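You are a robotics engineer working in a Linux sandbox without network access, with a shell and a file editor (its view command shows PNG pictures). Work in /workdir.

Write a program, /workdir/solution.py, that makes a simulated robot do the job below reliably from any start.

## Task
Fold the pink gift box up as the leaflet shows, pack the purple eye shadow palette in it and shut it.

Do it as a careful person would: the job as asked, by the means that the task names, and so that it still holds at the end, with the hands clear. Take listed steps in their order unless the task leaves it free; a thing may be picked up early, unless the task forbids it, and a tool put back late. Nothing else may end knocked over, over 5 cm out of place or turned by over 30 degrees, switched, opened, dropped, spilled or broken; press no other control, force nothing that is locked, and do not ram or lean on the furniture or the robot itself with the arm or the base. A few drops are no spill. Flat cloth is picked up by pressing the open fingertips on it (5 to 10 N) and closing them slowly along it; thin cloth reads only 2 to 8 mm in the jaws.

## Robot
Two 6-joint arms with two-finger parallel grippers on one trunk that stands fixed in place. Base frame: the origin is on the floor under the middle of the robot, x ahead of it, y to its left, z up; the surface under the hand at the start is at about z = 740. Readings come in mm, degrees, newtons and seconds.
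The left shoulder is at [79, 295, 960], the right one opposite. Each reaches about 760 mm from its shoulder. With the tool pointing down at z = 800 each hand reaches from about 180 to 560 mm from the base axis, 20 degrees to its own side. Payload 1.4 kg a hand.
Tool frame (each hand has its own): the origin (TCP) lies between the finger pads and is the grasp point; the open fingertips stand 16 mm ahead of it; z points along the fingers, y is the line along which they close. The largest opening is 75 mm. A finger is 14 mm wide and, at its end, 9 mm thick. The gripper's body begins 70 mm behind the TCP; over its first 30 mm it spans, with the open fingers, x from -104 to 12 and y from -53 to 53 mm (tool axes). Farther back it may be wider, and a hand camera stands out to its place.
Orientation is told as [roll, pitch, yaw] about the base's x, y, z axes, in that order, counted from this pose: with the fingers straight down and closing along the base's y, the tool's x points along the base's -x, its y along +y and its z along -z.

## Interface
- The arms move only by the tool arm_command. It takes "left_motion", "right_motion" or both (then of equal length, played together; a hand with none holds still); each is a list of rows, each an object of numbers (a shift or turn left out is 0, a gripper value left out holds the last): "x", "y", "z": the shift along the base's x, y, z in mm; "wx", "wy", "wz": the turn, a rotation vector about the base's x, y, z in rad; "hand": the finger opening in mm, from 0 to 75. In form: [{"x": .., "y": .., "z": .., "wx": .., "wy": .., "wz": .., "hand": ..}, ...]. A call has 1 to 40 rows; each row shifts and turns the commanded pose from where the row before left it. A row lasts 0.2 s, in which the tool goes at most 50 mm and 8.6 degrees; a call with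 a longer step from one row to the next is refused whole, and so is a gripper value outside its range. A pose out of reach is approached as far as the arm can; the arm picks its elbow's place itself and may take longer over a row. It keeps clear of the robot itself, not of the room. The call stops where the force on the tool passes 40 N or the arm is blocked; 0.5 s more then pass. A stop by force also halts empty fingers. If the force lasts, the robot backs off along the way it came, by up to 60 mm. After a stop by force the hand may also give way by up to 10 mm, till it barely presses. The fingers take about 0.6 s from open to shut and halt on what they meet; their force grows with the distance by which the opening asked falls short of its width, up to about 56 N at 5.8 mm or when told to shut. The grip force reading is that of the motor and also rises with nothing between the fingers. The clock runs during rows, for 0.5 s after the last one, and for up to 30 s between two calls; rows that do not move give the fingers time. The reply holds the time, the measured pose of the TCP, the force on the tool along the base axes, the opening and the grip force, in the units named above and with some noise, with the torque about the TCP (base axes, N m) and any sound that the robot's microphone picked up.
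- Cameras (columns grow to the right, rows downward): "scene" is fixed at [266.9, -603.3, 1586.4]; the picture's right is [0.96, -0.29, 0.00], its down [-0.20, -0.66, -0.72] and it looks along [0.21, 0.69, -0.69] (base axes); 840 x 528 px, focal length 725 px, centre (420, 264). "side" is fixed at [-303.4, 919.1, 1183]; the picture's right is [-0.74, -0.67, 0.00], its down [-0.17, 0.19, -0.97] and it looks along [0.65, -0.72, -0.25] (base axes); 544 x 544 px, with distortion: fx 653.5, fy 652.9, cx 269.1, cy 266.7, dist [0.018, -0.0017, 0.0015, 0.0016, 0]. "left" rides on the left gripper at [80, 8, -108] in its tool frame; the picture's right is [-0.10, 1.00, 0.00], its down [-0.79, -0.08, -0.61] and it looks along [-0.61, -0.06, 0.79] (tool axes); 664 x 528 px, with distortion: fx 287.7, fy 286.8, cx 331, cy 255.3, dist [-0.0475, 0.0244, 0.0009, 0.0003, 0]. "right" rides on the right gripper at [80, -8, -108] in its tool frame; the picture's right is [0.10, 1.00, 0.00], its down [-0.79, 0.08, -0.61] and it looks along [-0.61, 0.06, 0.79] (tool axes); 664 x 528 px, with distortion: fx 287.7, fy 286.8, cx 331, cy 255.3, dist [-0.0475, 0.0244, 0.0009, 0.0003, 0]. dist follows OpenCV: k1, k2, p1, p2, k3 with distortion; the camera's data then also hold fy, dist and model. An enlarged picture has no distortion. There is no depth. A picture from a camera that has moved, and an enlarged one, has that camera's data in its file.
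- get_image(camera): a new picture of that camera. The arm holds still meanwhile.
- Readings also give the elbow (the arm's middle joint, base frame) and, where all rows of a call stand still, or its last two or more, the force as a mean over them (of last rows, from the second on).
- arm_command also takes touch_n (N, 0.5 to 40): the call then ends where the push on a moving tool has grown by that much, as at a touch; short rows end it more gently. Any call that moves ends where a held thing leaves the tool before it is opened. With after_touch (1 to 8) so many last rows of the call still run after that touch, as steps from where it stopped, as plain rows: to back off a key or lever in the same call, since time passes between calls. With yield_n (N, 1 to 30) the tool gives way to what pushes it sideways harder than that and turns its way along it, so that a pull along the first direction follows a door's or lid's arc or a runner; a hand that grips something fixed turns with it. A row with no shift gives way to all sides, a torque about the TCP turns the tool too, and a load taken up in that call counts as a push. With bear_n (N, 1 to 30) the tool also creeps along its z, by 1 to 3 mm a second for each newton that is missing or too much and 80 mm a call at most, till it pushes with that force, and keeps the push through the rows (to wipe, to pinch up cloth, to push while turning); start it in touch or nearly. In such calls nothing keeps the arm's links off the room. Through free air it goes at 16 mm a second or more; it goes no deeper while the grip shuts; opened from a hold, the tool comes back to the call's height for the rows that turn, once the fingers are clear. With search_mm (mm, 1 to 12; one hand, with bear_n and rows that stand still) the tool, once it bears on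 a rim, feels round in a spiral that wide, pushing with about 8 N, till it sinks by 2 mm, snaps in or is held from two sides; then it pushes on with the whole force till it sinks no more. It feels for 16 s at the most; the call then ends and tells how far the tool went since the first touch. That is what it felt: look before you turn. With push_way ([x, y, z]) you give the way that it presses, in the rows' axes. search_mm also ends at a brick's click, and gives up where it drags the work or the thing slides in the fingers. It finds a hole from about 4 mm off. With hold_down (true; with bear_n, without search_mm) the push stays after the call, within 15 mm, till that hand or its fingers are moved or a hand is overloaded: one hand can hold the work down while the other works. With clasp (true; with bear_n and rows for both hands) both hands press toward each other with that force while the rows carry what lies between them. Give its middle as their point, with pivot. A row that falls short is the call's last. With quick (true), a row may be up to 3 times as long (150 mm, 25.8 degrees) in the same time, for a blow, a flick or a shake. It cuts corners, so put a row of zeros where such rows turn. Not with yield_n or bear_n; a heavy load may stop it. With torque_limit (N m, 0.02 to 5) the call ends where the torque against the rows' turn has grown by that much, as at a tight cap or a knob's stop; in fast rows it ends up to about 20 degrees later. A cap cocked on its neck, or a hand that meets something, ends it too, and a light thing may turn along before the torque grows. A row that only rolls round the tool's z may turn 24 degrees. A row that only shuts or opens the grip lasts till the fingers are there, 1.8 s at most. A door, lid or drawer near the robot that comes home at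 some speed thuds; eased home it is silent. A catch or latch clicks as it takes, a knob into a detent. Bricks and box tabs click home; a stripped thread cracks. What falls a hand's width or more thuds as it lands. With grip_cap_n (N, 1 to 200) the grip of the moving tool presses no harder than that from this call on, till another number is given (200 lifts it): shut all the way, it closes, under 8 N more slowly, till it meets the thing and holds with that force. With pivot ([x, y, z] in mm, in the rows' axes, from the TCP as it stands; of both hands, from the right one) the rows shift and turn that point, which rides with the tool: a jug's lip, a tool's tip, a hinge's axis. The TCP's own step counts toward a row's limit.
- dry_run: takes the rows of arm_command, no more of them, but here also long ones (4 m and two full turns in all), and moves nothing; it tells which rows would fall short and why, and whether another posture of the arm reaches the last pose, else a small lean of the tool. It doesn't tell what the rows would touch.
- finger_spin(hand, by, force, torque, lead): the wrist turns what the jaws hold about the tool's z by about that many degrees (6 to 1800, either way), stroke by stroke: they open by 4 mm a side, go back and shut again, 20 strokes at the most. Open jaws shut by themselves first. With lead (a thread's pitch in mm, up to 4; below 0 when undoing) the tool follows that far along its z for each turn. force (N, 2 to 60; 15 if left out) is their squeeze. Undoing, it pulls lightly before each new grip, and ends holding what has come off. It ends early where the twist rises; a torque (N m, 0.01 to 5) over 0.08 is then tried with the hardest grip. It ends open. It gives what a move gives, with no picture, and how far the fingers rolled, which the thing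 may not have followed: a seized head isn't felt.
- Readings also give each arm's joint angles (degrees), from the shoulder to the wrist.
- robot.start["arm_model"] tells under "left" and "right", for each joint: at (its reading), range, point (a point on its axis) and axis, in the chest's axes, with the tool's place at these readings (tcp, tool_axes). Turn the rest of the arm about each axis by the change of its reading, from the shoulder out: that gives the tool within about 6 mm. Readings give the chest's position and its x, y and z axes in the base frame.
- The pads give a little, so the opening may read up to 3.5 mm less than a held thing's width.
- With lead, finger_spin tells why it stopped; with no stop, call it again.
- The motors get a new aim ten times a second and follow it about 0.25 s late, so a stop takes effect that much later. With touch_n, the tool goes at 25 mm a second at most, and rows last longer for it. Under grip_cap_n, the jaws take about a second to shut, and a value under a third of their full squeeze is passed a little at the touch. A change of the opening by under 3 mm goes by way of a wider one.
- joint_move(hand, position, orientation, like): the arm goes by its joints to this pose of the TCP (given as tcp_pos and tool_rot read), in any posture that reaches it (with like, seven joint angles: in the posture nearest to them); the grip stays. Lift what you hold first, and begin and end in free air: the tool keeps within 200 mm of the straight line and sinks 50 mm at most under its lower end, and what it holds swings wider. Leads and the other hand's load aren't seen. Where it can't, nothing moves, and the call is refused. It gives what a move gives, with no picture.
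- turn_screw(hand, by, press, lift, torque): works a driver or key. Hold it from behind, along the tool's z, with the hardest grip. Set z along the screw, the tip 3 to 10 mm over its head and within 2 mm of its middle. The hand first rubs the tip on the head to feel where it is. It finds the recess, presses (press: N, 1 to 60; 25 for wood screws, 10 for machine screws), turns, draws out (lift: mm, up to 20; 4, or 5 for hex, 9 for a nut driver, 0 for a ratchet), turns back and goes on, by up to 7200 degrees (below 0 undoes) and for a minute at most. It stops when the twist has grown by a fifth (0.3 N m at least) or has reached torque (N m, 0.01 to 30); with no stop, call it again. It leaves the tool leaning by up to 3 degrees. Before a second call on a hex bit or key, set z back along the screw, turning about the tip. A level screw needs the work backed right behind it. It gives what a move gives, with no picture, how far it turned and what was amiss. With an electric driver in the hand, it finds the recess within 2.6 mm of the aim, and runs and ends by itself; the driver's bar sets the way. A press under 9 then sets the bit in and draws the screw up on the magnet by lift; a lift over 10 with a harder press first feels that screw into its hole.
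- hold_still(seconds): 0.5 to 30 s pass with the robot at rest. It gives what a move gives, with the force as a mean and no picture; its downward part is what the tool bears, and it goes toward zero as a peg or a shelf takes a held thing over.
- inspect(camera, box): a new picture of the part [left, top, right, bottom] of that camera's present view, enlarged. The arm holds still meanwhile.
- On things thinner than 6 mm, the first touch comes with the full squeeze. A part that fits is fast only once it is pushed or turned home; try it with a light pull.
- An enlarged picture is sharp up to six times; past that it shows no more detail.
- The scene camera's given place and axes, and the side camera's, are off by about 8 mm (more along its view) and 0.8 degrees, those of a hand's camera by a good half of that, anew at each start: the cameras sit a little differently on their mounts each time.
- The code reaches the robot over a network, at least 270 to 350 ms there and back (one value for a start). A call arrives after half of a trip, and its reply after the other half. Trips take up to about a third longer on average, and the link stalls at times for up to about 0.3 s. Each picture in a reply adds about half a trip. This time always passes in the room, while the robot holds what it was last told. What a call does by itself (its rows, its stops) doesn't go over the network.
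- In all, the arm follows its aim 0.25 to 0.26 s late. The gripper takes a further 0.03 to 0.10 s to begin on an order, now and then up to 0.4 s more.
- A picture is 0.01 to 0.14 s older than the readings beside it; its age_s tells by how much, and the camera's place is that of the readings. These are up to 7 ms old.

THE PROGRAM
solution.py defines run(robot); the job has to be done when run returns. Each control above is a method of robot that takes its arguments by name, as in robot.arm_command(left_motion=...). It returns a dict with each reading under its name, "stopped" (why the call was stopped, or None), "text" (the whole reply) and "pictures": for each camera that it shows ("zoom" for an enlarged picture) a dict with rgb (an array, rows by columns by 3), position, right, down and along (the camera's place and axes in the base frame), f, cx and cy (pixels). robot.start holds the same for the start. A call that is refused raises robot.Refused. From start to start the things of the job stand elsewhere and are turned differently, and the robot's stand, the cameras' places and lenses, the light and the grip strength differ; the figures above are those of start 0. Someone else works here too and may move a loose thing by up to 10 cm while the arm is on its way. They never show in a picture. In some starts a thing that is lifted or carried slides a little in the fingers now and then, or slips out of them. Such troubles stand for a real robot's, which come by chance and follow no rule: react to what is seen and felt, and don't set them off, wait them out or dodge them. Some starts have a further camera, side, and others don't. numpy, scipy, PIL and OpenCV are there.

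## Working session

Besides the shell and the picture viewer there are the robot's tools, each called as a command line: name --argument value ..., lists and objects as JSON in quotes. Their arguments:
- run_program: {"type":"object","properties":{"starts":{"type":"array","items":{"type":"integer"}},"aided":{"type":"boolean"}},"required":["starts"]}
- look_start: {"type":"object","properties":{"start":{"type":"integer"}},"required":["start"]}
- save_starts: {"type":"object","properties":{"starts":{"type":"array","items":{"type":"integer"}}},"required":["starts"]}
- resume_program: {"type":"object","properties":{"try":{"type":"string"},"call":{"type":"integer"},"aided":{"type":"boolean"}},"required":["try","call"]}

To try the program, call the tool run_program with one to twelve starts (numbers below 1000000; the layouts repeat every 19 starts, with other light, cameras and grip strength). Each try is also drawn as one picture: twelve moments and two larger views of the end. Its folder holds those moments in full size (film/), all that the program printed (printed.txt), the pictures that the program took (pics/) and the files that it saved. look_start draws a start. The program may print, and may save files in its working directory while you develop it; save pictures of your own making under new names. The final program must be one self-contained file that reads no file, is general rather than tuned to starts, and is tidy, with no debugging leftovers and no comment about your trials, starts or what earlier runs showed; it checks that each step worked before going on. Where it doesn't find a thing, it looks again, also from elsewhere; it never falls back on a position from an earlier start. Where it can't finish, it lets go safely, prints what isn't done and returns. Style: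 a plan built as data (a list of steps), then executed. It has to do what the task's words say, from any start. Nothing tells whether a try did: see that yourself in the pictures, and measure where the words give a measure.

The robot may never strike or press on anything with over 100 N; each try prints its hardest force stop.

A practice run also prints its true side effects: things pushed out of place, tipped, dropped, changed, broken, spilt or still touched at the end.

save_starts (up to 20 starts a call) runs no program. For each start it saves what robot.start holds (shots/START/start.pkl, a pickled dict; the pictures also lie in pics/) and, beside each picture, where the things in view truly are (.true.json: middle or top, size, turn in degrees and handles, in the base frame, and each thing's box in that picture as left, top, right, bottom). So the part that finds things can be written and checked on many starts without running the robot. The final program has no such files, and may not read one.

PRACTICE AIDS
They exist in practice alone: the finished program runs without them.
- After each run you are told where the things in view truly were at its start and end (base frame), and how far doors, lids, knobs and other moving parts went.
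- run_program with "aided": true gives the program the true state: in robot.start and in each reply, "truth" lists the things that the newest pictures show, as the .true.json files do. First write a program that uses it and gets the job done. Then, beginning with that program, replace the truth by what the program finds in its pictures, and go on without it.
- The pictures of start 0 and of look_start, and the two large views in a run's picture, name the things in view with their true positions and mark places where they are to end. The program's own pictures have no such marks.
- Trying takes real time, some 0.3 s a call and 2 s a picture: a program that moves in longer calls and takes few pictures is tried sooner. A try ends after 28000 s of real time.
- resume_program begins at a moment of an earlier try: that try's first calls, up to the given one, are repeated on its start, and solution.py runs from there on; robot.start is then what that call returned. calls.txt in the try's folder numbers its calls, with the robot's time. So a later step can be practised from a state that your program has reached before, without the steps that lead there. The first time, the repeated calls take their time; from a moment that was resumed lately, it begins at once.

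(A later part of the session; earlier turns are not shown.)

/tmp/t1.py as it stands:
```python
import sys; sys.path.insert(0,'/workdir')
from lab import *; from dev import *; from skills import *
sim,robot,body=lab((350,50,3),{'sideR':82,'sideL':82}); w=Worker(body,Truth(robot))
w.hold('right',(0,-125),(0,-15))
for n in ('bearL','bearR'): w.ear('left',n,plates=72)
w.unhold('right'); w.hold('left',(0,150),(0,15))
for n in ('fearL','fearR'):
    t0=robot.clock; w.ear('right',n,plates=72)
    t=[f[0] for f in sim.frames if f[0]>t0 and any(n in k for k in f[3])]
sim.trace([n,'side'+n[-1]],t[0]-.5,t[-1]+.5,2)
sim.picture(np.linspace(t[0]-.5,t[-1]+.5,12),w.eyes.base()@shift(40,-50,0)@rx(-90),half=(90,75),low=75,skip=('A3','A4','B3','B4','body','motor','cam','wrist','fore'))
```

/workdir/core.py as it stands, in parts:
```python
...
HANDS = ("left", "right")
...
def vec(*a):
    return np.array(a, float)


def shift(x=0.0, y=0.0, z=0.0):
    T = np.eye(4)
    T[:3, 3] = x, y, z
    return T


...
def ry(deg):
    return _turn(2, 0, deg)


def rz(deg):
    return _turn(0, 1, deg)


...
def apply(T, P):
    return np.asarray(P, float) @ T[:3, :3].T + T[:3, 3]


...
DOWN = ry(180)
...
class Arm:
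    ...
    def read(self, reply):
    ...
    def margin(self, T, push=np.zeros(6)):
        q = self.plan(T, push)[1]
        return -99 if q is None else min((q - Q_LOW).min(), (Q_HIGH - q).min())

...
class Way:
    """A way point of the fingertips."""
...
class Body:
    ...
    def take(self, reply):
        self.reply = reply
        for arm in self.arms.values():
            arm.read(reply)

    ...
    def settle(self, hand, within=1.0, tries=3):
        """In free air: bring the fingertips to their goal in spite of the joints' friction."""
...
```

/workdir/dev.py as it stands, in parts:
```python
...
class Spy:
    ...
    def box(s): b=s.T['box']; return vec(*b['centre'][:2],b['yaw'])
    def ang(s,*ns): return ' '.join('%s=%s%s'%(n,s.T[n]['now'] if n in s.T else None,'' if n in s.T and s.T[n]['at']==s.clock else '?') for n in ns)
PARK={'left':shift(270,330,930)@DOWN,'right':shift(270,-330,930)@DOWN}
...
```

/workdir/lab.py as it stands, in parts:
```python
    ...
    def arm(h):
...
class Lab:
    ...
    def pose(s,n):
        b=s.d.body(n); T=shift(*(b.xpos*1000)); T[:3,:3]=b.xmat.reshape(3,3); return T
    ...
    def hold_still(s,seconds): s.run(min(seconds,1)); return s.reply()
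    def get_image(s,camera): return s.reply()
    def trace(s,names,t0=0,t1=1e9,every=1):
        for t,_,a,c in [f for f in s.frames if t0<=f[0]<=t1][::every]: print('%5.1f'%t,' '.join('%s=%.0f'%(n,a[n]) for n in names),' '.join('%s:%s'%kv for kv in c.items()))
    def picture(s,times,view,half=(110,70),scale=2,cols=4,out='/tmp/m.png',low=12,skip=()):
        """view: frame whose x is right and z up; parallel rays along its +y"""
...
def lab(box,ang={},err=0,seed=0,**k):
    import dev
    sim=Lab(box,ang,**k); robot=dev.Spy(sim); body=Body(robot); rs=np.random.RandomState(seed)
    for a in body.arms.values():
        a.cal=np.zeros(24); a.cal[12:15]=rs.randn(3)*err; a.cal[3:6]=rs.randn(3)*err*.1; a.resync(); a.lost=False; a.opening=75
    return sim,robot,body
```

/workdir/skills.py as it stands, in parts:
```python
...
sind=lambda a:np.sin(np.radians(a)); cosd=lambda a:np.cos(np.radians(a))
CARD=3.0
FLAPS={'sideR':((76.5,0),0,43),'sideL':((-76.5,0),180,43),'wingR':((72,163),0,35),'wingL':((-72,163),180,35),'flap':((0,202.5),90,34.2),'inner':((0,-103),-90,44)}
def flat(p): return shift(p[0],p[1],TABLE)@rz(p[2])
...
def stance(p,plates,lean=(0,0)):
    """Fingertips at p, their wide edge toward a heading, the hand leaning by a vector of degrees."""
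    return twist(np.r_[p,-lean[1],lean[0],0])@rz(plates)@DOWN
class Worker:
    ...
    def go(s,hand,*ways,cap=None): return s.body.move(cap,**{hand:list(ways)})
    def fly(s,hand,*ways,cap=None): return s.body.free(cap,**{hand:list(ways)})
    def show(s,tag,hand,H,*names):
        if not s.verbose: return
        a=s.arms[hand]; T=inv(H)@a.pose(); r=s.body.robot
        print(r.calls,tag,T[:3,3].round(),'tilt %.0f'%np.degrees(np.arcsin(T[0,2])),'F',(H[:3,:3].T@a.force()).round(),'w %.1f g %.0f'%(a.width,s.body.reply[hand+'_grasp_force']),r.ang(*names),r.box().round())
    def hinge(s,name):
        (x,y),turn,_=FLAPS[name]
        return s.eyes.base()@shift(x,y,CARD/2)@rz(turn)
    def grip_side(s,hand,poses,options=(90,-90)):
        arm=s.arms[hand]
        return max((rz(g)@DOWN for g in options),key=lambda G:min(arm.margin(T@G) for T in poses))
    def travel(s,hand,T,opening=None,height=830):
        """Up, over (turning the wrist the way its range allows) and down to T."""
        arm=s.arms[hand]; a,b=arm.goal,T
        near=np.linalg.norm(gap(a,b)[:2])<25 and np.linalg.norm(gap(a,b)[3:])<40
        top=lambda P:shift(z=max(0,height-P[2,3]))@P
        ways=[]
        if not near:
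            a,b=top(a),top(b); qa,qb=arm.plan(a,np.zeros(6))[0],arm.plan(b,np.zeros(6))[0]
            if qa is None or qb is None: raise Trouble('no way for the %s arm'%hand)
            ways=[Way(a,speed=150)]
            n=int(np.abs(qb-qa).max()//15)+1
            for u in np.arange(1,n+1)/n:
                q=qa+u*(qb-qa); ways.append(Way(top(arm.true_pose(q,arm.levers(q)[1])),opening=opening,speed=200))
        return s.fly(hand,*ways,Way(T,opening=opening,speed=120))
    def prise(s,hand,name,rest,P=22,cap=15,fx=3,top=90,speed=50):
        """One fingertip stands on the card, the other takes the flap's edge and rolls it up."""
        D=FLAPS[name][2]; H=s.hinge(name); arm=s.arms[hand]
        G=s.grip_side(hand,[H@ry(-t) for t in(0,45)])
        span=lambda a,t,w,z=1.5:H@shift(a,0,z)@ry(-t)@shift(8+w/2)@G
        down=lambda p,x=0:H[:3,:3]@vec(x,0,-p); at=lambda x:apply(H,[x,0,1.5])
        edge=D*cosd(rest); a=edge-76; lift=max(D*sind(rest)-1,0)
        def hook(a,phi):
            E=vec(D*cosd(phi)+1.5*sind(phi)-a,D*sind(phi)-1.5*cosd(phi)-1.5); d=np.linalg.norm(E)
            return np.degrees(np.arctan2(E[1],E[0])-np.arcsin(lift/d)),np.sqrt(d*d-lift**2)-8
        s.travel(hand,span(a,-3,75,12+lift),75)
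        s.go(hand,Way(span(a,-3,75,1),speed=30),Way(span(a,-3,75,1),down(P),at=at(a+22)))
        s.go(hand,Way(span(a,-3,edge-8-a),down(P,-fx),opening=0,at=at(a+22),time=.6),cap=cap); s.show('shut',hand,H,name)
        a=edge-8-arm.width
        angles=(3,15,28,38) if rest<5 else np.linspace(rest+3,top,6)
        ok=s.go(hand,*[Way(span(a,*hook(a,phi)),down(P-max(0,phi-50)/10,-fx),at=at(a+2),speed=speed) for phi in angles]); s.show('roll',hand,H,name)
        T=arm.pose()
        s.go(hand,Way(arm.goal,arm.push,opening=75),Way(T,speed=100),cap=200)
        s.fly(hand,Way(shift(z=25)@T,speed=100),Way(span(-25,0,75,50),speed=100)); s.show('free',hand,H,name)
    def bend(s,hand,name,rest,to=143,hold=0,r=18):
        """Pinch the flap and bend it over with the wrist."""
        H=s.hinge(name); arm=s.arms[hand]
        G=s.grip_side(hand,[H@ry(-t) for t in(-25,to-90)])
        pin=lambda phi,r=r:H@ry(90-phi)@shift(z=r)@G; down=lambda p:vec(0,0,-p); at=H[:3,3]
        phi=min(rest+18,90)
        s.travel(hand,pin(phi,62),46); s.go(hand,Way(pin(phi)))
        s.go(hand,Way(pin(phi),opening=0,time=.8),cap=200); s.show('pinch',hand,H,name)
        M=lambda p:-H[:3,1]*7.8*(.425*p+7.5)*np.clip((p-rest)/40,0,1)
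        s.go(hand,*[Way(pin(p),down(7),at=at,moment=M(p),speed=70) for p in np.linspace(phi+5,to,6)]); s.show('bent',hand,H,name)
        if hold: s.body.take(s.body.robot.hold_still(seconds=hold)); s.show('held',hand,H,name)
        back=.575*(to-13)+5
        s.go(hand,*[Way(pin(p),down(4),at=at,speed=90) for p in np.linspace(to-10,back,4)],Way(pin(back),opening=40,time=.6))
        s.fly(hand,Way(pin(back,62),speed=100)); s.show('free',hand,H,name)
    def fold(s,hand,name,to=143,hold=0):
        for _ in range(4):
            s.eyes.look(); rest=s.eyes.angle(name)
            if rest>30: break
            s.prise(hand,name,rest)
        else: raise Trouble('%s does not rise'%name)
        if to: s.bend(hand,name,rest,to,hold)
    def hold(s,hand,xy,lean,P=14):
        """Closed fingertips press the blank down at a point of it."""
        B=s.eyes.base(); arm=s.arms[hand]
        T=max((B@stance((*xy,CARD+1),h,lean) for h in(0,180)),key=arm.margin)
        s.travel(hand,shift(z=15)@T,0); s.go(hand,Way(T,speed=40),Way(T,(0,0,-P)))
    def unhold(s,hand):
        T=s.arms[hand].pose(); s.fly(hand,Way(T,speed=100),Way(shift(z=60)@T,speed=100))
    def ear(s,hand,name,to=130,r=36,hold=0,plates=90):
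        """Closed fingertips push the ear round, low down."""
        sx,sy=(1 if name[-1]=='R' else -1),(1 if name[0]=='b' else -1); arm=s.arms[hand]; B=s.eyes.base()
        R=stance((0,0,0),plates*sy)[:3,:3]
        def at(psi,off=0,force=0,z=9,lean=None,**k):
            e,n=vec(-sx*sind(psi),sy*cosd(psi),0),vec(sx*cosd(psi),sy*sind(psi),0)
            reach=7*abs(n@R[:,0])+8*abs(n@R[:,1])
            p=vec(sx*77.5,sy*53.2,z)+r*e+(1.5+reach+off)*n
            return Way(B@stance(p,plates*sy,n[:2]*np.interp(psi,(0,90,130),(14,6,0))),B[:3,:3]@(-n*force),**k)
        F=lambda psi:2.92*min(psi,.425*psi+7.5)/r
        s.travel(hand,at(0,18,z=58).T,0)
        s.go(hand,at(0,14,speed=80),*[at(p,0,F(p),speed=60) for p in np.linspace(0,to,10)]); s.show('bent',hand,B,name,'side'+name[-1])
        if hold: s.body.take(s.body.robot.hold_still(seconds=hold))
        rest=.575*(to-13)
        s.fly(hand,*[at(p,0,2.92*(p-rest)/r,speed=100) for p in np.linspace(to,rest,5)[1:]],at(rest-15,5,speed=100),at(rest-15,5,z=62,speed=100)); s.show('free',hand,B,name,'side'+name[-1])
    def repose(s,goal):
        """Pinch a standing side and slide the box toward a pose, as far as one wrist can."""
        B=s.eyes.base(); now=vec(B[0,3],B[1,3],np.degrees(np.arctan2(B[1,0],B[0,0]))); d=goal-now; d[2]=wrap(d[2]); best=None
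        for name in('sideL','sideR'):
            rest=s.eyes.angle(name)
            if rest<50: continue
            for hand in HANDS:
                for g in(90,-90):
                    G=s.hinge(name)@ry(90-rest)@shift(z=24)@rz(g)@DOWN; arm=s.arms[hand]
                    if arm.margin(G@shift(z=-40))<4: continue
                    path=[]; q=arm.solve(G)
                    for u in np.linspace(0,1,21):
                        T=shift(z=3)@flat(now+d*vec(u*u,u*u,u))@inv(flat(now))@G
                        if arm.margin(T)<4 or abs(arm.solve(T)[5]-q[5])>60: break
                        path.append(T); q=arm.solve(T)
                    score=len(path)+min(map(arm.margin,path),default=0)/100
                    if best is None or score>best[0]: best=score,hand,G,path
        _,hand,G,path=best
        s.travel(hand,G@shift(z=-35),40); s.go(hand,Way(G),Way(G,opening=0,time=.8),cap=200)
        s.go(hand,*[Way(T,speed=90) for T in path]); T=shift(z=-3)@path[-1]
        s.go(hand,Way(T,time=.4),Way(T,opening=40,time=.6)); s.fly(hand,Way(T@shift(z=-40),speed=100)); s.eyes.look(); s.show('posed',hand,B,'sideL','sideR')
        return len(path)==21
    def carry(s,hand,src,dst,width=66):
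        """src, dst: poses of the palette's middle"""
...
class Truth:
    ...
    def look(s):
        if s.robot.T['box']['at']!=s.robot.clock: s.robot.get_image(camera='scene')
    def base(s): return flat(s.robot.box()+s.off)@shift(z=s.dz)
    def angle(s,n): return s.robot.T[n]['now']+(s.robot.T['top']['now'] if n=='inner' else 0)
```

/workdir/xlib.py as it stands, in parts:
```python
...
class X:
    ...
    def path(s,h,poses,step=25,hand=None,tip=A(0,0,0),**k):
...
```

```bash
cd /workdir && python3 - <<'E'
s=open('skills.py').read()
s=s.replace("def hold(s,hand,xy,lean,P=14)","def hold(s,hand,xy,lean,P=20)")
s=s.replace(",hold=0,plates=90):",",hold=0):")
s=s.replace("""        R=stance((0,0,0),plates*sy)[:3,:3]
        def at(psi,off=0,force=0,z=9,lean=None,**k):
""","""        def at(psi,off=0,force=0,z=9,**k):
            R=stance((0,0,0),plates*sy)[:3,:3]
""")
s=s.replace("""        s.travel(hand,at(0,18,z=58).T,0)
""","""        for plates in sorted(range(45,136,5),key=lambda p:abs(p-90)):
            if min(arm.margin(w.T,w.push) for w in(at(0,18,z=90),at(0,18),at(60,0,F(60)),at(to,0,F(to))))>3: break
        print('plates',plates)
        s.travel(hand,at(0,18,z=58).T,0)
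""")
open('skills.py','w').write(s)
E
sed -i 's/,plates=72//' /tmp/t1.py; python3 /tmp/t1.py
```

```text
plates 70
4 bent [-61.  48.  10.] tilt -4 F [-1. -6. -4.] w 0.0 g 0 bearL=112.9 sideL=84.4 [346.  47.   5.]
5 free [-59.  88.  62.] tilt 6 F [-0.  1.  2.] w 0.0 g 0 bearL=57.6 sideL=82.0 [346.  47.   5.]
plates 80
7 bent [71. 48. 17.] tilt 5 F [ 0. -7. -4.] w 0.0 g 0 bearR=100.6 sideR=81.8 [357.  41.   0.]
8 free [61. 89. 63.] tilt -5 F [-0.  0.  0.] w 0.0 g 0 bearR=55.0 sideR=82.0 [357.  41.   0.]
plates 60
13 bent [-58. -50.  11.] tilt -3 F [-2.  6. -4.] w 0.0 g 0 fearL=121.0 sideL=85.3 [356.  41.   0.]
14 free [-58. -87.  63.] tilt 6 F [-0. -0.  1.] w 0.0 g 0 fearL=62.2 sideL=82.0 [356.  41.   0.]
plates 135Traceback (most recent call last):
  File "/tmp/t1.py", line 8, in <module>
    t0=robot.clock; w.ear('right',n)
                    ~~~~~^^^^^^^^^^^
  File "/workdir/skills.py", line 98, in ear
    s.travel(hand,at(0,18,z=58).T,0)
    ~~~~~~~~^^^^^^^^^^^^^^^^^^^^^^^^
  File "/workdir/skills.py", line 37, in travel
    return s.fly(hand,*ways,Way(T,opening=opening,speed=120))
           ~~~~~^^^^^^^^^^^^^^^^^^^^^^^^^^^^^^^^^^^^^^^^^^^^^
  File "/workdir/skills.py", line 13, in fly
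    def fly(s,hand,*ways,cap=None): return s.body.free(cap,**{hand:list(ways)})
                                           ~~~~~~~~~~~^^^^^^^^^^^^^^^^^^^^^^^^^
  File "/workdir/core.py", line 262, in free
    done = self.move(cap, **ways)
  File "/workdir/core.py", line 245, in move
    plans = {h: self._rows(self.arms[h], t + t[-1:] * (n - len(t))) for h, t in tracks.items()}
                ~~~~~~~~~~^^^^^^^^^^^^^^^^^^^^^^^^^^^^^^^^^^^^^^^^^
  File "/workdir/core.py", line 229, in _rows
    raise Trouble("the %s arm cannot reach %s" % (arm.hand, T[:3, 3].round()))
core.Trouble: the right arm cannot reach [364. -29. 840.]
```

```bash
cd /workdir && python3 - <<'E'
s=open('skills.py').read()
a=s.index("    def ear("); b=s.index("    def repose")
new='''    def ear_poses(s,B,name,side=85):
        sx,sy=(1 if name[-1]=='R' else -1),(1 if name[0]=='b' else -1)
        H=B@shift(sx*76.5,sy*53.2,CARD/2)@ry(sx*(90-side))
        return lambda psi,g,z=19:H@rz(sy*(90+sx*psi))@shift(42,0,z)@rz(g)@DOWN
    def ear(s,hand,name,to=130,hold=0):
        """Pinch the ear and turn it in with the wrist."""
        arm=s.arms[hand]; B=s.eyes.base(); pose=s.ear_poses(B,name,(s.eyes.angle('side'+name[-1])+85)/2)
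        g=max((0,180),key=lambda g:min(arm.margin(pose(p,g)) for p in np.linspace(8,to,9)))
        print('margins',[round(arm.margin(pose(p,g))) for p in(8,60,to)],g)
        s.travel(hand,pose(8,g,60),34); s.body.settle(hand,2)
        s.go(hand,Way(pose(8,g)),Way(pose(8,g),opening=0,time=.8),cap=200); s.show('pinch',hand,B,name,'side'+name[-1])
        s.go(hand,*[Way(pose(p,g),speed=100) for p in np.linspace(20,to,9)]); s.show('bent',hand,B,name,'side'+name[-1])
        if hold: s.body.take(s.body.robot.hold_still(seconds=hold))
        back=.575*(to-13)+4
        s.fly(hand,*[Way(pose(p,g),speed=100) for p in np.linspace(to-10,back,5)],Way(pose(back,g),opening=26,time=.6),Way(pose(back,g,62),speed=100)); s.show('free',hand,B,name,'side'+name[-1])
'''
s=s[:a]+new+s[b:]
open('skills.py','w').write(s)
E
cat > /tmp/t1.py <<'E'
import sys; sys.path.insert(0,'/workdir')
from lab import *; from dev import *; from skills import *
sim,robot,body=lab((370,100,-28),{'sideR':82,'sideL':82},err=1.5); w=Worker(body,Truth(robot))
w.hold('right',(0,-125),(0,-20),P=15)
for n in ('bearL','bearR'): w.ear('left',n)
w.unhold('right'); w.travel('right',PARK['right']); w.repose(vec(345,45,25)); w.travel('left',PARK['left'])
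w.hold('left',(30,150),(0,20),P=15)
for n in ('fearL','fearR'):
    t0=robot.clock; w.ear('right',n)
E
python3 /tmp/t1.py
```

```text
margins [46, 59, 55] 0
4 pinch [-72.  94.  21.] tilt 7 F [ 0. -0. -2.] w 2.8 g 56 bearL=8.0 sideL=83.2 [370. 100. -28.]
5 bent [-44.  31.  26.] tilt 7 F [-0. -1. -0.] w 2.8 g 56 bearL=128.2 sideL=81.1 [374.  99. -29.]
6 free [-43.  66.  68.] tilt 7 F [-0.  0.  1.] w 26.0 g 0 bearL=66.5 sideL=82.0 [374.  97. -29.]
margins [26, 25, 25] 180
11 pinch [74. 95. 20.] tilt -6 F [-0.  0. -1.] w 2.8 g 56 bearR=7.7 sideR=84.0 [375.  97. -30.]
12 bent [47. 29. 25.] tilt -7 F [-0. -0. -1.] w 2.8 g 56 bearR=128.6 sideR=84.1 [374.  97. -29.]
13 free [45. 68. 69.] tilt -6 F [ 0. -0.  1.] w 26.0 g 0 bearR=66.4 sideR=82.0 [373.  98. -29.]
20 posed [ -48. -130.   67.] tilt 5 F [-0. -0.  1.] w 40.0 g 0 sideL=82.0 sideR=82.0 [343.  44.  25.]
margins [26, 54, 50] 0
25 pinch [-71. -95.  21.] tilt 7 F [ 0.  0. -1.] w 2.8 g 56 fearL=7.9 sideL=83.2 [344.  44.  25.]
26 bent [-45. -32.  26.] tilt 7 F [-0.  1. -1.] w 2.8 g 56 fearL=129.0 sideL=83.0 [346.  42.  25.]
27 free [-43. -66.  69.] tilt 7 F [-0.  0.  1.] w 26.0 g 0 fearL=66.7 sideL=82.0 [346.  42.  25.]
margins [6, 5, 6] 180Traceback (most recent call last):
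  File "/tmp/t1.py", line 9, in <module>
    t0=robot.clock; w.ear('right',n)
                    ~~~~~^^^^^^^^^^^
  File "/workdir/skills.py", line 94, in ear
    s.travel(hand,pose(8,g,60),34); s.body.settle(hand,2)
    ~~~~~~~~^^^^^^^^^^^^^^^^^^^^^^
  File "/workdir/skills.py", line 32, in travel
    if qa is None or qb is None: raise Trouble('no way for the %s arm'%hand)
                                 ^^^^^^^^^^^^^^^^^^^^^^^^^^^^^^^^^^^^^^^^^^^
core.Trouble: no way for the right arm
```

```bash
cd /workdir && cat > feas.py <<'E'
import sys; sys.path.insert(0,'/workdir')
from lab import *; from dev import *; from skills import *
sim,robot,body=lab((370,100,-28)); w=Worker(body,Truth(robot)); arms=body.arms
def Hn(B,name):
    (x,y),turn,_=FLAPS[name]; return B@shift(x,y,1.5)@rz(turn)
def m_fold(h,B,name,to=143):
    H=Hn(B,name); D=FLAPS[name][2]; a=arms[h]; P=np.r_[0,0,-22,0,0,0]; Z=np.zeros(6)
    f=lambda G:min([a.margin(T@G,p) for T,p in((H@shift(D-30,0,1)@ry(3),P),(H@shift(D-30,0,70),Z),(H@shift(D-76,0,1)@ry(-45)@shift(30),P))])
    b=lambda G:min([a.margin(H@ry(90-p)@shift(z=r)@G) for p,r in((65,62),(to,18))])
    return min(max(f(rz(g)@DOWN) for g in(90,-90)),max(b(rz(g)@DOWN) for g in(90,-90)) if to else 99)
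def m_ear(h,B,name):
    pose=w.ear_poses(B,name,85); return max(min(arms[h].margin(pose(p,g,z)) for p,z in((8,65),(8,19),(60,19),(130,19))) for g in(0,180))
def m_v(h,B):
    H=B@shift(0,-56.6,1.5)@rz(-90)
    return max(min(arms[h].margin(H@ry(t)@shift(-14,0,r)@rz(g)@DOWN,np.r_[0,0,-p,0,0,0]) for t,r,p in((48,75,0),(45,25,8),(0,15,20),(0,70,0))) for g in(90,-90))
def table(poses):
    for p in poses:
        B=flat(p); o=[]
        for h in HANDS:
            o.append(h[0].upper()+': '+' '.join('%s%3.0f'%(n,max(-9,min(m,99))) for n,m in [(n,m_fold(h,B,n)) for n in('sideL','sideR','inner','wingL','wingR','flap')]+[(n,m_ear(h,B,n)) for n in(('bearL','bearR') if h=='left' else('fearL','fearR'))]+[('V',m_v(h,B))] if m>-5))
        print(p,' | '.join(o))
if __name__=='__main__':
    table([(x,y,a) for a in(-30,-15,0,15,30,45) for x,y in((340,30),(340,90),(390,30),(390,100))])
E
python3 feas.py
```

```text
(340, 30, -30) L: flap 15 bearL 45 bearR 18 | R: sideL  3 fearR 13 V 16
(340, 90, -30) L: inner 14 flap 11 bearL 42 bearR 25 | R: fearR  7 V 23
(390, 30, -30) L: bearL 48 bearR -3 | R: fearR 17 V 27
(390, 100, -30) L: inner 13 bearL 51 bearR 16 | R: fearR 10 V 22
(340, 30, -15) L: flap 27 bearL 25 bearR 23 | R: fearR 28 V 31
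(340, 90, -15) L: inner -3 flap 28 bearL 33 bearR 28 | R: fearR 20 V 28
(390, 30, -15) L: flap 22 bearL 29 bearR 10 | R: fearR 18 V 28
(390, 100, -15) L: flap 19 bearL 42 bearR 19 | R: V 17
(340, 30, 0) L: wingL  0 wingR  2 flap 16 bearL  2 bearR 27 | R: fearR 21 V 32
(340, 90, 0) L: wingL  3 wingR  3 flap 29 bearL 16 bearR 31 | R: fearR 10 V 24
(390, 30, 0) L: flap  9 bearL  8 bearR 18 | R: fearL -2 fearR  7 V 25
(390, 100, 0) L: flap 25 bearL 22 bearR 24 | R: V  9
(340, 30, 15) L: wingL 13 wingR 11 flap 10 bearR 32 | R: fearL 14 fearR 14 V 30
(340, 90, 15) L: sideL -0 wingL 13 wingR 12 flap 20 bearR 35 | R: fearL  6 V 20
(390, 30, 15) L: wingL  2 wingR  0 flap  3 bearR 25 | R: fearL 19 V 21
(390, 100, 15) L: wingL  3 wingR  5 flap 15 bearL -2 bearR 29 | R: fearL 10
(340, 30, 30) L: sideL 10 sideR -3 wingL 28 wingR 24 flap  8 bearR 21 | R: fearL 35 fearR  4 V 23
(340, 90, 30) L: sideL 12 sideR  4 wingL 23 wingR 19 flap 16 bearR 29 | R: fearL 26 V 15
(390, 30, 30) L: wingL 18 wingR 15 flap  0 bearR 24 | R: fearL 39 V  4
(390, 100, 30) L: sideL -4 wingL 15 wingR 14 flap 10 bearR 33 | R: fearL 30
(340, 30, 45) L: sideL 19 sideR 17 wingL 37 wingR 36 flap  1 bearL  3 bearR  5 | R: inner  8 fearL 48
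(340, 90, 45) L: sideL 29 sideR 18 wingL 29 wingR 31 flap  4 bearL -3 bearR 15 | R: fearL 42
(390, 30, 45) L: sideL 15 wingL 39 wingR 29 flap  2 bearL -4 bearR  9 | R: fearL 42
(390, 100, 45) L: sideL 14 sideR  2 wingL 31 wingR 26 flap  9 bearR 18 | R: fearL 32
```

```bash
cd /workdir
python3 - <<'E'
s=open('/workdir/skills.py').read()
s=s.replace("height=830","height=815")
open('/workdir/skills.py','w').write(s)
E
cat > solution.py <<'E'
import sys; sys.path.insert(0,'/workdir')
from dev import *
@session
def run(robot,body,eyes):
  tr=Truth(robot,eyes.off,-3.5); w=Worker(body,tr)
  park=lambda h:w.travel(h,PARK[h])
  park('left'); robot.get_image(camera='scene'); p=robot.T['pal']
  w.carry('right',flat(vec(*p['centre'][:2],p['yaw'])+eyes.off)@shift(z=9-3.5),flat((505,-78,115))@shift(z=9-3.5)); park('right')
  w.repose(vec(360,100,-25)); tr.look()
  w.hold('right',(0,-125),(0,-20),P=15)
  for n in ('bearL','bearR'): tr.look(); w.ear('left',n,hold=10)
  w.unhold('right'); park('right'); tr.look(); w.repose(vec(340,40,15)); park('left'); park('right'); tr.look()
  w.hold('left',(30,150),(0,20),P=15)
  for n in ('fearL','fearR'): tr.look(); w.ear('right',n,hold=10)
  w.unhold('left'); park('left'); park('right'); robot.get_image(camera='scene'); print(robot.calls,robot.ang('sideL','sideR','fearL','fearR','bearL','bearR'))
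E
echo "018_start7 73" > resume.txt
```

```text
(no output)
```

resume_program --try "018_start7" --call 73 --aided true

```text
start 7: the program ran to its end; ended at 344 s after 48 calls; force stops 0; side effects: gift box lid is still touched; picture: runs/023_start7/film.png
truly, at the start (base frame, mm): pink gift box middle [373.0, 186.0, 741.0], turned -96.0 degrees; purple eye shadow palette middle [352.0, -36.0, 749.0], turned 166.0 degrees; pink gift box inside top [374.0, 186.0, 743.0], turned -96.0 degrees; pink gift box right front ear middle [283.0, 97.0, 741.0], turned to -0.0 degrees (shut 90.0, open 0.0); pink gift box right side middle [363.0, 88.0, 741.0], turned to -0.0 degrees (shut 90.0, open 0.0); pink gift box left front ear middle [303.0, 292.0, 741.0], turned to -0.0 degrees (shut 90.0, open 0.0); pink gift box front wall middle [295.0, 194.0, 741.0], turned to -0.0 degrees (shut 90.0, open 0.0); pink gift box wall top middle [270.0, 197.0, 741.0], turned to -0.0 degrees (shut 90.0, open 0.0); pink gift box left side middle [383.0, 284.0, 741.0], turned to -0.0 degrees (shut 90.0, open 0.0); pink gift box inner wall middle [246.0, 199.0, 741.0], turned to 0.0 degrees (shut 90.0, open 0.0); pink gift box right back ear middle [440.0, 81.0, 741.0], turned to 0.0 degrees (shut 90.0, open 0.0); pink gift box left back ear middle [460.0, 275.0, 741.0], turned to 0.0 degrees (shut 90.0, open 0.0); pink gift box back wall middle [451.0, 178.0, 741.0], turned to -0.0 degrees (shut 90.0, open 0.0); pink gift box right lid wing middle [517.0, 83.0, 741.0], turned to 0.0 degrees (shut 90.0, open 0.0); pink gift box left lid wing middle [535.0, 257.0, 741.0], turned to 0.0 degrees (shut 90.0, open 0.0); folded lilac t-shirt middle [369.0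, -284.0, 769.0], turned -89.0 degrees
truly, at the end (base frame, mm): pink gift box middle [339.0, 35.0, 742.0], turned 13.0 degrees; purple eye shadow palette middle [503.0, -81.0, 749.0], turned 122.0 degrees; pink gift box inside top [339.0, 37.0, 743.0], turned 13.0 degrees; pink gift box lid middle [305.0, 183.0, 741.0], turned to 0.1 degrees (shut 90.0, open 0.0); pink gift box left front ear middle [301.0, -35.0, 766.0], turned to 75.4 degrees (shut 90.0, open 0.0); pink gift box right lid wing middle [390.0, 205.0, 742.0], turned to 0.2 degrees (shut 90.0, open 0.0); pink gift box lid flap middle [290.0, 249.0, 741.0], turned to 0.1 degrees (shut 90.0, open 0.0); pink gift box back wall middle [321.0, 111.0, 741.0], turned to -0.1 degrees (shut 90.0, open 0.0); pink gift box front wall middle [357.0, -41.0, 742.0], turned to 0.2 degrees (shut 90.0, open 0.0); pink gift box left side middle [262.0, 17.0, 763.0], turned to 84.1 degrees (shut 90.0, open 0.0); pink gift box wall top middle [362.0, -65.0, 742.0], turned to -0.1 degrees (shut 90.0, open 0.0); pink gift box right back ear middle [384.0, 106.0, 769.0], turned to 75.8 degrees (shut 90.0, open 0.0); pink gift box inner wall middle [368.0, -89.0, 742.0], turned to 0.2 degrees (shut 90.0, open 0.0); pink gift box left lid wing middle [219.0, 165.0, 742.0], turned to 0.4 degrees (shut 90.0, open 0.0); pink gift box left back ear middle [272.0, 80.0, 765.0], turned to 76.6 degrees (shut 90.0, open 0.0); pink gift box right front ear middle [438.0, -24.0, 762.0], turned to -1.0 degrees (shut 90.0, open 0.0)
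truly, parts that move: pink gift box right front ear turns from 90 (shut) to 0 (open) degrees: -0 at the start, -1.1 to -0 on the way, -1 at the end; pink gift box right side turns from 90 (shut) to 0 (open) degrees: -0 at the start, -0 to 79.4 on the way, 73 at the end; pink gift box left front ear turns from 90 (shut) to 0 (open) degrees: -0 at the start, -1 to 130.8 on the way, 75.4 at the end; pink gift box front wall turns from 90 (shut) to 0 (open) degrees: -0 at the start, -0.3 to 0.3 on the way, 0.2 at the end; pink gift box wall top turns from 90 (shut) to 0 (open) degrees: -0 at the start, -0.3 to -0 on the way, -0.1 at the end; pink gift box left side turns from 90 (shut) to 0 (open) degrees: -0 at the start, -0 to 84.1 on the way, 84.1 at the end; pink gift box inner wall turns from 90 (shut) to 0 (open) degrees: 0 at the start, 0 to 0.4 on the way, 0.2 at the end; pink gift box right back ear turns from 90 (shut) to 0 (open) degrees: 0 at the start, -1.1 to 129.8 on the way, 75.8 at the end
grip 53.3
92 posed [ 65. -80.  64.] tilt 3 F [-1. -1.  3.] w 39.8 g 0 sideL=80.7 sideR=72.9 [363.  99. -26.]
margins [39, 52, 51] 0
96 pinch [-73.  92.  21.] tilt 7 F [-1.  1.  1.] w 1.4 g 51 bearL=8.2 sideL=82.5 [362. 100. -25.]
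97 bent [-47.  27.  24.] tilt 7 F [ 0. -0. -0.] w 1.4 g 51 bearL=130.2 sideL=83.2 [362. 100. -25.]
99 free [-45.  66.  67.] tilt 7 F [-0.  0.  2.] w 25.6 g 0 bearL=76.6 sideL=83.0 [362. 100. -25.]
margins [25, 25, 25] 180
101 pinch [77. 95. 20.] tilt -11 F [-0. -0. -1.] w 1.9 g 50 bearR=8.2 sideR=79.0 [362. 100. -25.]
102 bent [50. 26. 26.] tilt -11 F [-0.  0. -1.] w 1.9 g 51 bearR=129.7 sideR=79.4 [362. 100. -25.]
104 free [51. 66. 70.] tilt -11 F [-0.  0.  0.] w 25.6 g 0 bearR=75.9 sideR=73.2 [362. 100. -25.]
111 posed [ -53. -119.   67.] tilt 6 F [-0. -1.  1.] w 39.5 g 0 sideL=82.8 sideR=73.0 [341.  36.  14.]
margins [13, 53, 46] 0
118 pinch [-72. -93.  20.] tilt 7 F [-0. -1.  2.] w 2.1 g 51 fearL=9.1 sideL=83.2 [339.  35.  13.]
119 bent [-46. -25.  23.] tilt 6 F [-0. -0. -0.] w 2.1 g 51 fearL=130.6 sideL=84.0 [339.  35.  13.]
121 free [-43. -64.  68.] tilt 6 F [ 0. -0.  0.] w 26.0 g 0 fearL=75.4 sideL=84.1 [339.  35.  13.]
margins [3, 2, 3] 180
TROUBLE no way for the right arm
```

```bash
cd /workdir
python3 - <<'E'
s=open('/workdir/skills.py').read()
a=s.index("    def prise("); b=s.index("    def bend(")
new='''    def prise(s,hand,name,rest,P=22,cap=15,fx=3,top=90,speed=50,span0=76,tmax=60,first=38,hold=0,off=0):
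        """One fingertip stands on the card, the other takes the flap's edge and rolls it up."""
        D=FLAPS[name][2]; H=s.hinge(name); arm=s.arms[hand]
        G=s.grip_side(hand,[H@ry(-t) for t in(0,min(45,tmax))])@shift(off)
        span=lambda a,t,w,z=1.5:H@shift(a,0,z)@ry(-t)@shift(8+w/2)@G
        down=lambda p,x=0:H[:3,:3]@vec(x,0,-p); at=lambda x:apply(H,[x,G[1,3],1.5])
        edge=D*cosd(rest); a=edge-span0; lift=max(D*sind(rest)-1,0); w0=span0-1
        def hook(a,phi):
            E=vec(D*cosd(phi)+1.5*sind(phi)-a,D*sind(phi)-1.5*cosd(phi)-1.5); d=np.linalg.norm(E)
            t=min(tmax,np.degrees(np.arctan2(E[1],E[0])-np.arcsin(lift/d)))
            return t,E@(cosd(t),sind(t))-8
        s.travel(hand,span(a,-3,w0,12+lift),w0)
        s.go(hand,Way(span(a,-3,w0,1),speed=30),Way(span(a,-3,w0,1),down(P),at=at(a+22)))
        s.go(hand,Way(span(a,-3,edge-8-a),down(P,-fx),opening=0,at=at(a+22),time=.6),cap=cap); s.show('shut',hand,H,name)
        a=edge-8-arm.width
        angles=np.linspace(3,first,4) if rest<5 else np.linspace(rest+3,top,6)
        ok=s.go(hand,*[Way(span(a,*hook(a,phi)),down(P-max(0,phi-50)/10,-fx),at=at(a+2),speed=speed) for phi in angles]); s.show('roll',hand,H,name)
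        if hold: s.body.take(s.body.robot.hold_still(seconds=hold)); s.show('held',hand,H,name)
        T=arm.pose()
        s.go(hand,Way(arm.goal,arm.push,opening=75),Way(T,speed=100),cap=200)
        s.fly(hand,Way(shift(z=25)@T,speed=100),Way(span(-25,0,75,55),speed=100)); s.show('free',hand,H,name)
'''
s=s[:a]+new+s[b:]
s=s.replace("pose=s.ear_poses(B,name,(s.eyes.angle('side'+name[-1])+85)/2)","pose=s.ear_poses(B,name,87); out=shift(*B[:3,0]*(1 if name[-1]=='R' else -1)*32*sind(87-s.eyes.angle('side'+name[-1])))")
s=s.replace("s.travel(hand,pose(8,g,60),34); s.body.settle(hand,2)\n        s.go(hand,Way(pose(8,g)),","s.travel(hand,out@pose(8,g,58),36); s.body.settle(hand,2)\n        s.go(hand,Way(out@pose(8,g)),")
s=s.replace("r.ang(*names),r.box()","r.ang(*names+(('top','front') if 'inner' in names else ())),r.box()")
open('/workdir/skills.py','w').write(s)
E
cat > /tmp/t2.py <<'E'
import sys; sys.path.insert(0,'/workdir')
from lab import *; from dev import *; from skills import *
ST={'sideR':82,'sideL':82,'fearL':76,'fearR':76,'bearL':76,'bearR':76}
for span0,first in((76,45),(62,45),(52,45)):
    sim,robot,body=lab((360,100,-25),ST); w=Worker(body,Truth(robot)); w.verbose=0
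    w.prise('left','inner',0,span0=span0,first=first,cap=18); print(span0,sim.peak[6:9].round(),robot.ang('inner','top'),robot.box())
    r=w.eyes.angle('inner')
    if r>5:
        w.prise('left','inner',r,span0=66,tmax=20,top=105,cap=16); print('   ',sim.peak[:9].round(),robot.ang('inner','top'),robot.box())
E
python3 /tmp/t2.py
```

```text
76 [ 1. 16. 14.] inner=0.6 top=1.4 [378.2 118.9 -29.7]
62 [ 0. 17. 19.] inner=3.6 top=2.0 [367.3 112.8 -23.8]
    [156. 156. 145. 145. 145. 145.   0.  20.  21.] inner=4.5 top=4.1 [373.7 122.9 -24. ]
   NOTE 5 ['left lag 95']
52 [ 0.  8. 29.] inner=8.9 top=-0.0 [367.7 114.3 -22.9]
    [156. 156. 145. 145. 145. 145.   0.  20.  29.] inner=8.9 top=3.9 [375.4 127.6 -23. ]
```

```bash
cd /workdir && cat > /tmp/t2.py <<'E'
import sys; sys.path.insert(0,'/workdir')
from lab import *; from dev import *; from skills import *
ST={'sideR':82,'sideL':82,'fearL':76,'fearR':76,'bearL':76,'bearR':76}
sim,robot,body=lab((360,100,-25),ST); w=Worker(body,Truth(robot)); H=w.hinge('inner')
w.prise('left','inner',0,span0=58,first=45,cap=18)
t=[f[0] for f in sim.frames if any('inner' in k and 'lB' in k for k in f[3])]
sim.trace(['top','inner'],t[0]-.5,t[-1]+1.5,1)
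sim.picture(np.linspace(t[0]-.5,t[-1]+1,8),H,half=(80,45),low=8,skip=('A3','A4','B3','B4','body','motor','cam','wrist','fore','side'))
E
python3 /tmp/t2.py
```

```text
3 shut [21. -0.  0.] tilt -3 F [ -3.   0. -22.] w 47.2 g 12 inner=-0.2 top=0.5 front=-0.1 [360.  99. -25.]
4 roll [17.  2. 16.] tilt 33 F [ -4.   0. -18.] w 33.9 g 11 inner=24.6 top=10.7 front=-0.2 [363. 104. -24.]
6 free [22. -1. 55.] tilt 0 F [-0. -0.  0.] w 75.0 g 0 inner=6.6 top=0.9 front=-0.0 [366. 111. -24.]
  6.4 top=0 inner=-0 front-table:8.9 table-top:6.4 lB0-table:9.5 front-lA0:15.2
  6.6 top=0 inner=-0 front-table:4.1 table-top:10.4 inner-table:0.9 lB0-table:9.0 front-lA0:15.3
  6.8 top=1 inner=-0 front-table:6.1 table-top:15.9 lB0-table:11.4 front-lA0:22.1 inner-lB0:14.2
  7.2 top=1 inner=-0 front-table:13.0 table-top:9.8 front-lA0:23.2 lA0-top:0.5 inner-lB0:13.3
  7.4 top=1 inner=1 front-table:6.4 table-top:16.6 front-lA0:20.3 lA0-top:9.8 inner-lB0:12.9
  7.6 top=3 inner=2 front-table:7.0 table-top:14.9 front-lA0:23.7 inner-lB0:13.4
  7.8 top=4 inner=4 front-table:8.6 table-top:3.5 front-lA0:11.3 inner-lB0:13.1
  8.0 top=6 inner=5 front-table:6.9 table-top:13.6 front-lA0:21.5 inner-lB0:14.5
  8.2 top=7 inner=7 front-table:7.5 table-top:13.4 front-lA0:21.4 inner-lB0:14.9
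  8.4 top=9 inner=8 front-table:8.0 table-top:13.6 front-lA0:21.5 inner-lB0:15.5
  8.6 top=10 inner=10 front-table:8.1 table-top:12.9 front-lA0:20.6 inner-lB0:14.8
  8.8 top=12 inner=11 front-table:8.6 table-top:12.4 front-lA0:19.9 inner-lB0:15.5
  9.0 top=13 inner=13 front-table:9.0 table-top:11.7 front-lA0:18.9 inner-lB0:16.0
  9.2 top=14 inner=14 front-table:10.1 table-top:11.7 front-lA0:18.5 inner-lB0:17.2
  9.4 top=14 inner=16 front-table:11.0 table-top:11.2 lA0-top:19.1 inner-lB0:18.0
  9.6 top=13 inner=19 front-table:10.3 table-top:10.2 lA0-top:16.6 inner-lB0:18.2
  9.8 top=13 inner=22 front-table:9.9 table-top:10.3 lA0-top:15.6 inner-lB0:18.6
 10.2 top=11 inner=25 front-table:10.4 table-top:2.0 lA0-top:9.1 inner-lB0:13.2
 10.4 top=0 inner=7 front-table:9.1 table-top:4.6 inner-table:1.9 lA0-top:15.5
 10.6 top=0 inner=7 front-table:12.2 table-top:7.8 inner-table:4.1 lA0-top:24.0
 10.8 top=0 inner=7 front-table:6.9 table-top:6.7 inner-table:2.1 lA0-top:14.9 fearR-lA3:0.7
 11.0 top=0 inner=7 front-table:9.8 table-top:5.8 inner-table:2.7 lA0-top:18.3
 11.2 top=0 inner=7 front-table:8.9 table-top:5.1 inner-table:2.2 lA0-top:16.1
 11.4 top=0 inner=7 front-table:5.7 table-top:6.4 inner-table:2.1 lA0-top:13.8
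 11.6 top=0 inner=7 front-table:5.0 table-top:5.5 inner-table:1.5 lA0-top:11.7
```

View /tmp/m.png

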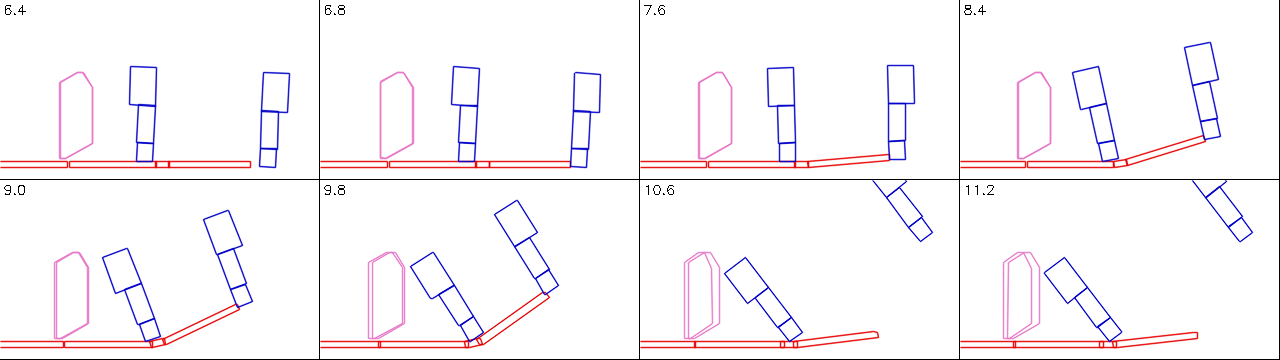

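```bash
cd /workdir && python3 - <<'E'
s=open('/workdir/skills.py').read()
a=s.index("    def prise("); 
new='''    def lift(s,hand,name,P=20,cap=15,to=45,hold=0,a=-5):
        """Grip a flat flap between its edge and its crease and roll it up."""
        D=FLAPS[name][2]; H=s.hinge(name); arm=s.arms[hand]
        G=s.grip_side(hand,[H@ry(-t) for t in(0,to)])
        span=lambda t,w,z=1.5:H@shift(a-8,0,z)@ry(-t)@shift(8+w/2)@G
        press=lambda t,w,x,p=P,fx=0,**k:Way(span(t,w),H[:3,:3]@vec(-fx,0,-p),at=apply(H,[x,0,1.5]),**k)
        w0=D-a+9
        s.travel(hand,span(-3,w0,12),w0); s.body.settle(hand)
        s.go(hand,Way(span(-3,w0,1),speed=30),press(-3,w0,a+14))
        s.go(hand,press(-3,D-a,a+14,fx=2,opening=0,time=.6),cap=cap); s.show('shut',hand,H,name)
        w=arm.width
        s.go(hand,*[press(t,w,a-6,fx=3,speed=50) for t in np.linspace(0,to,5)]); s.show('roll',hand,H,name)
        if hold: s.body.take(s.body.robot.hold_still(seconds=hold)); s.show('held',hand,H,name)
        w=arm.width
        s.go(hand,press(to/2,w,a-6,speed=80),press(to/2,w,a-6,p=0,speed=80),press(to/2,w+12,a,p=0,opening=w+12,time=.6),cap=200)
        s.fly(hand,Way(shift(z=50)@arm.goal,speed=100)); s.show('free',hand,H,name)
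'''
s=s[:a]+new+s[a:]
open('/workdir/skills.py','w').write(s)
E
cat > /tmp/t2.py <<'E'
import sys; sys.path.insert(0,'/workdir')
from lab import *; from dev import *; from skills import *
ST={'sideR':82,'sideL':82,'fearL':76,'fearR':76,'bearL':76,'bearR':76}
for a,cap in((-5,15),(-2,15),(1,15),(-2,20)):
    sim,robot,body=lab((360,100,-25),ST); w=Worker(body,Truth(robot)); w.verbose=0
    w.lift('left','inner',a=a,cap=cap,to=48); print(a,cap,sim.peak[6:9].round(),robot.ang('inner','top'),robot.box())
E
python3 /tmp/t2.py
cat > solution.py <<'E'
import sys; sys.path.insert(0,'/workdir')
from dev import *
@session
def run(robot,body,eyes):
  tr=Truth(robot,eyes.off,-3.5); w=Worker(body,tr)
  park=lambda h:w.travel(h,PARK[h])
  tr.look(); w.ear('right','fearR',hold=10)
  w.unhold('left'); park('right'); tr.look(); w.repose(vec(360,100,-25)); park('right'); tr.look(); print(robot.calls,robot.ang('sideL','sideR','fearL','fearR','bearL','bearR'))
  w.lift('left','inner',a=-2,cap=16,to=48,hold=5); park('left'); tr.look(); print(robot.calls,robot.ang('inner','top','fearL','fearR'))
E
echo "023_start7 121" > resume.txt
```

```text
   NOTE 7 ['HIT lbody-sideR 7.4']
-5 15 [ 0. 18. 18.] inner=2.7 top=2.7 [363.5 104.4 -25. ]
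   NOTE 7 ['HIT lbody-sideR 4.1']
-2 15 [ 0. 16. 30.] inner=9.6 top=1.5 [364.7 105.4 -24.8]
   NOTE 7 ['HIT lbody-sideR 5.3']
1 15 [ 0. 13. 33.] inner=11.2 top=0.1 [365.4 104.4 -24.8]
   NOTE 7 ['HIT lbody-sideR 8.8']
-2 20 [ 0. 11. 29.] inner=8.9 top=-0.0 [365.2 106.2 -24.3]
```

resume_program --try "023_start7" --call 121 --aided true

```text
start 7: the program ran to its end; ended at 341 s after 0 calls; force stops 1, the hardest at 40 N; side effects: none; picture: runs/024_start7/film.png
truly, at the start (base frame, mm): pink gift box middle [373.0, 186.0, 741.0], turned -96.0 degrees; purple eye shadow palette middle [352.0, -36.0, 749.0], turned 166.0 degrees; pink gift box inside top [374.0, 186.0, 743.0], turned -96.0 degrees; pink gift box right front ear middle [283.0, 97.0, 741.0], turned to -0.0 degrees (shut 90.0, open 0.0); pink gift box right side middle [363.0, 88.0, 741.0], turned to -0.0 degrees (shut 90.0, open 0.0); pink gift box left front ear middle [303.0, 292.0, 741.0], turned to -0.0 degrees (shut 90.0, open 0.0); pink gift box front wall middle [295.0, 194.0, 741.0], turned to -0.0 degrees (shut 90.0, open 0.0); pink gift box wall top middle [270.0, 197.0, 741.0], turned to -0.0 degrees (shut 90.0, open 0.0); pink gift box left side middle [383.0, 284.0, 741.0], turned to -0.0 degrees (shut 90.0, open 0.0); pink gift box inner wall middle [246.0, 199.0, 741.0], turned to 0.0 degrees (shut 90.0, open 0.0); pink gift box right back ear middle [440.0, 81.0, 741.0], turned to 0.0 degrees (shut 90.0, open 0.0); pink gift box left back ear middle [460.0, 275.0, 741.0], turned to 0.0 degrees (shut 90.0, open 0.0); pink gift box back wall middle [451.0, 178.0, 741.0], turned to -0.0 degrees (shut 90.0, open 0.0); pink gift box right lid wing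 middle [517.0, 83.0, 741.0], turned to 0.0 degrees (shut 90.0, open 0.0); pink gift box left lid wing middle [535.0, 257.0, 741.0], turned to 0.0 degrees (shut 90.0, open 0.0); folded lilac t-shirt middle [369.0, -284.0, 769.0], turned -89.0 degrees
truly, at the end (base frame, mm): pink gift box middle [299.0, 60.0, 741.0], turned 41.0 degrees; purple eye shadow palette middle [504.0, -79.0, 749.0], turned 122.0 degrees; pink gift box inside top [298.0, 62.0, 743.0], turned 41.0 degrees; pink gift box right back ear middle [306.0, 145.0, 769.0], turned to 74.2 degrees (shut 90.0, open 0.0); pink gift box left front ear middle [302.0, -32.0, 765.0], turned to 47.6 degrees (shut 90.0, open 0.0); pink gift box right lid wing middle [266.0, 234.0, 742.0], turned to 0.3 degrees (shut 90.0, open 0.0); pink gift box right side middle [362.0, 114.0, 762.0], turned to 72.9 degrees (shut 90.0, open 0.0); pink gift box front wall middle [350.0, 1.0, 742.0], turned to 0.3 degrees (shut 90.0, open 0.0); pink gift box wall top middle [367.0, -18.0, 742.0], turned to -0.1 degrees (shut 90.0, open 0.0); pink gift box left side middle [240.0, 9.0, 763.0], turned to 84.5 degrees (shut 90.0, open 0.0); pink gift box inner wall middle [383.0, -37.0, 742.0], turned to 0.1 degrees (shut 90.0, open 0.0); pink gift box back wall middle [248.0, 120.0, 741.0], turned to -0.0 degrees (shut 90.0, open 0.0); pink gift box lid middle [201.0, 175.0, 742.0], turned to 0.2 degrees (shut 90.0, open 0.0); pink gift box right front ear middle [415.0, 54.0, 762.0], turned to -1.0 degrees (shut 90.0, open 0.0); pink gift box left back ear middle [218.0, 70.0, 765.0], turned to 73.7 degrees (shut 90.0, open 0.0); pink gift box lid flap middle [156.0, 227.0, 742.0], turned to 0.2 degrees (shut 90.0, open 0.0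)
truly, parts that move: pink gift box right front ear turns from 90 (shut) to 0 (open) degrees: -0 at the start, -1.1 to -0 on the way, -1 at the end; pink gift box right side turns from 90 (shut) to 0 (open) degrees: -0 at the start, -0 to 79.3 on the way, 72.9 at the end; pink gift box left front ear turns from 90 (shut) to 0 (open) degrees: -0 at the start, -1 to 102 on the way, 47.6 at the end; pink gift box front wall turns from 90 (shut) to 0 (open) degrees: -0 at the start, -0.1 to 0.3 on the way, 0.3 at the end; pink gift box wall top turns from 90 (shut) to 0 (open) degrees: -0 at the start, -0.3 to -0 on the way, -0.1 at the end; pink gift box left side turns from 90 (shut) to 0 (open) degrees: -0 at the start, -0 to 85.2 on the way, 84.5 at the end; pink gift box inner wall turns from 90 (shut) to 0 (open) degrees: 0 at the start, 0 to 0.3 on the way, 0.1 at the end; pink gift box right back ear turns from 90 (shut) to 0 (open) degrees: 0 at the start, -1.1 to 129.8 on the way, 74.2 at the end
margins [14, 14, 14] 180
TROUBLE no way for the right arm
```

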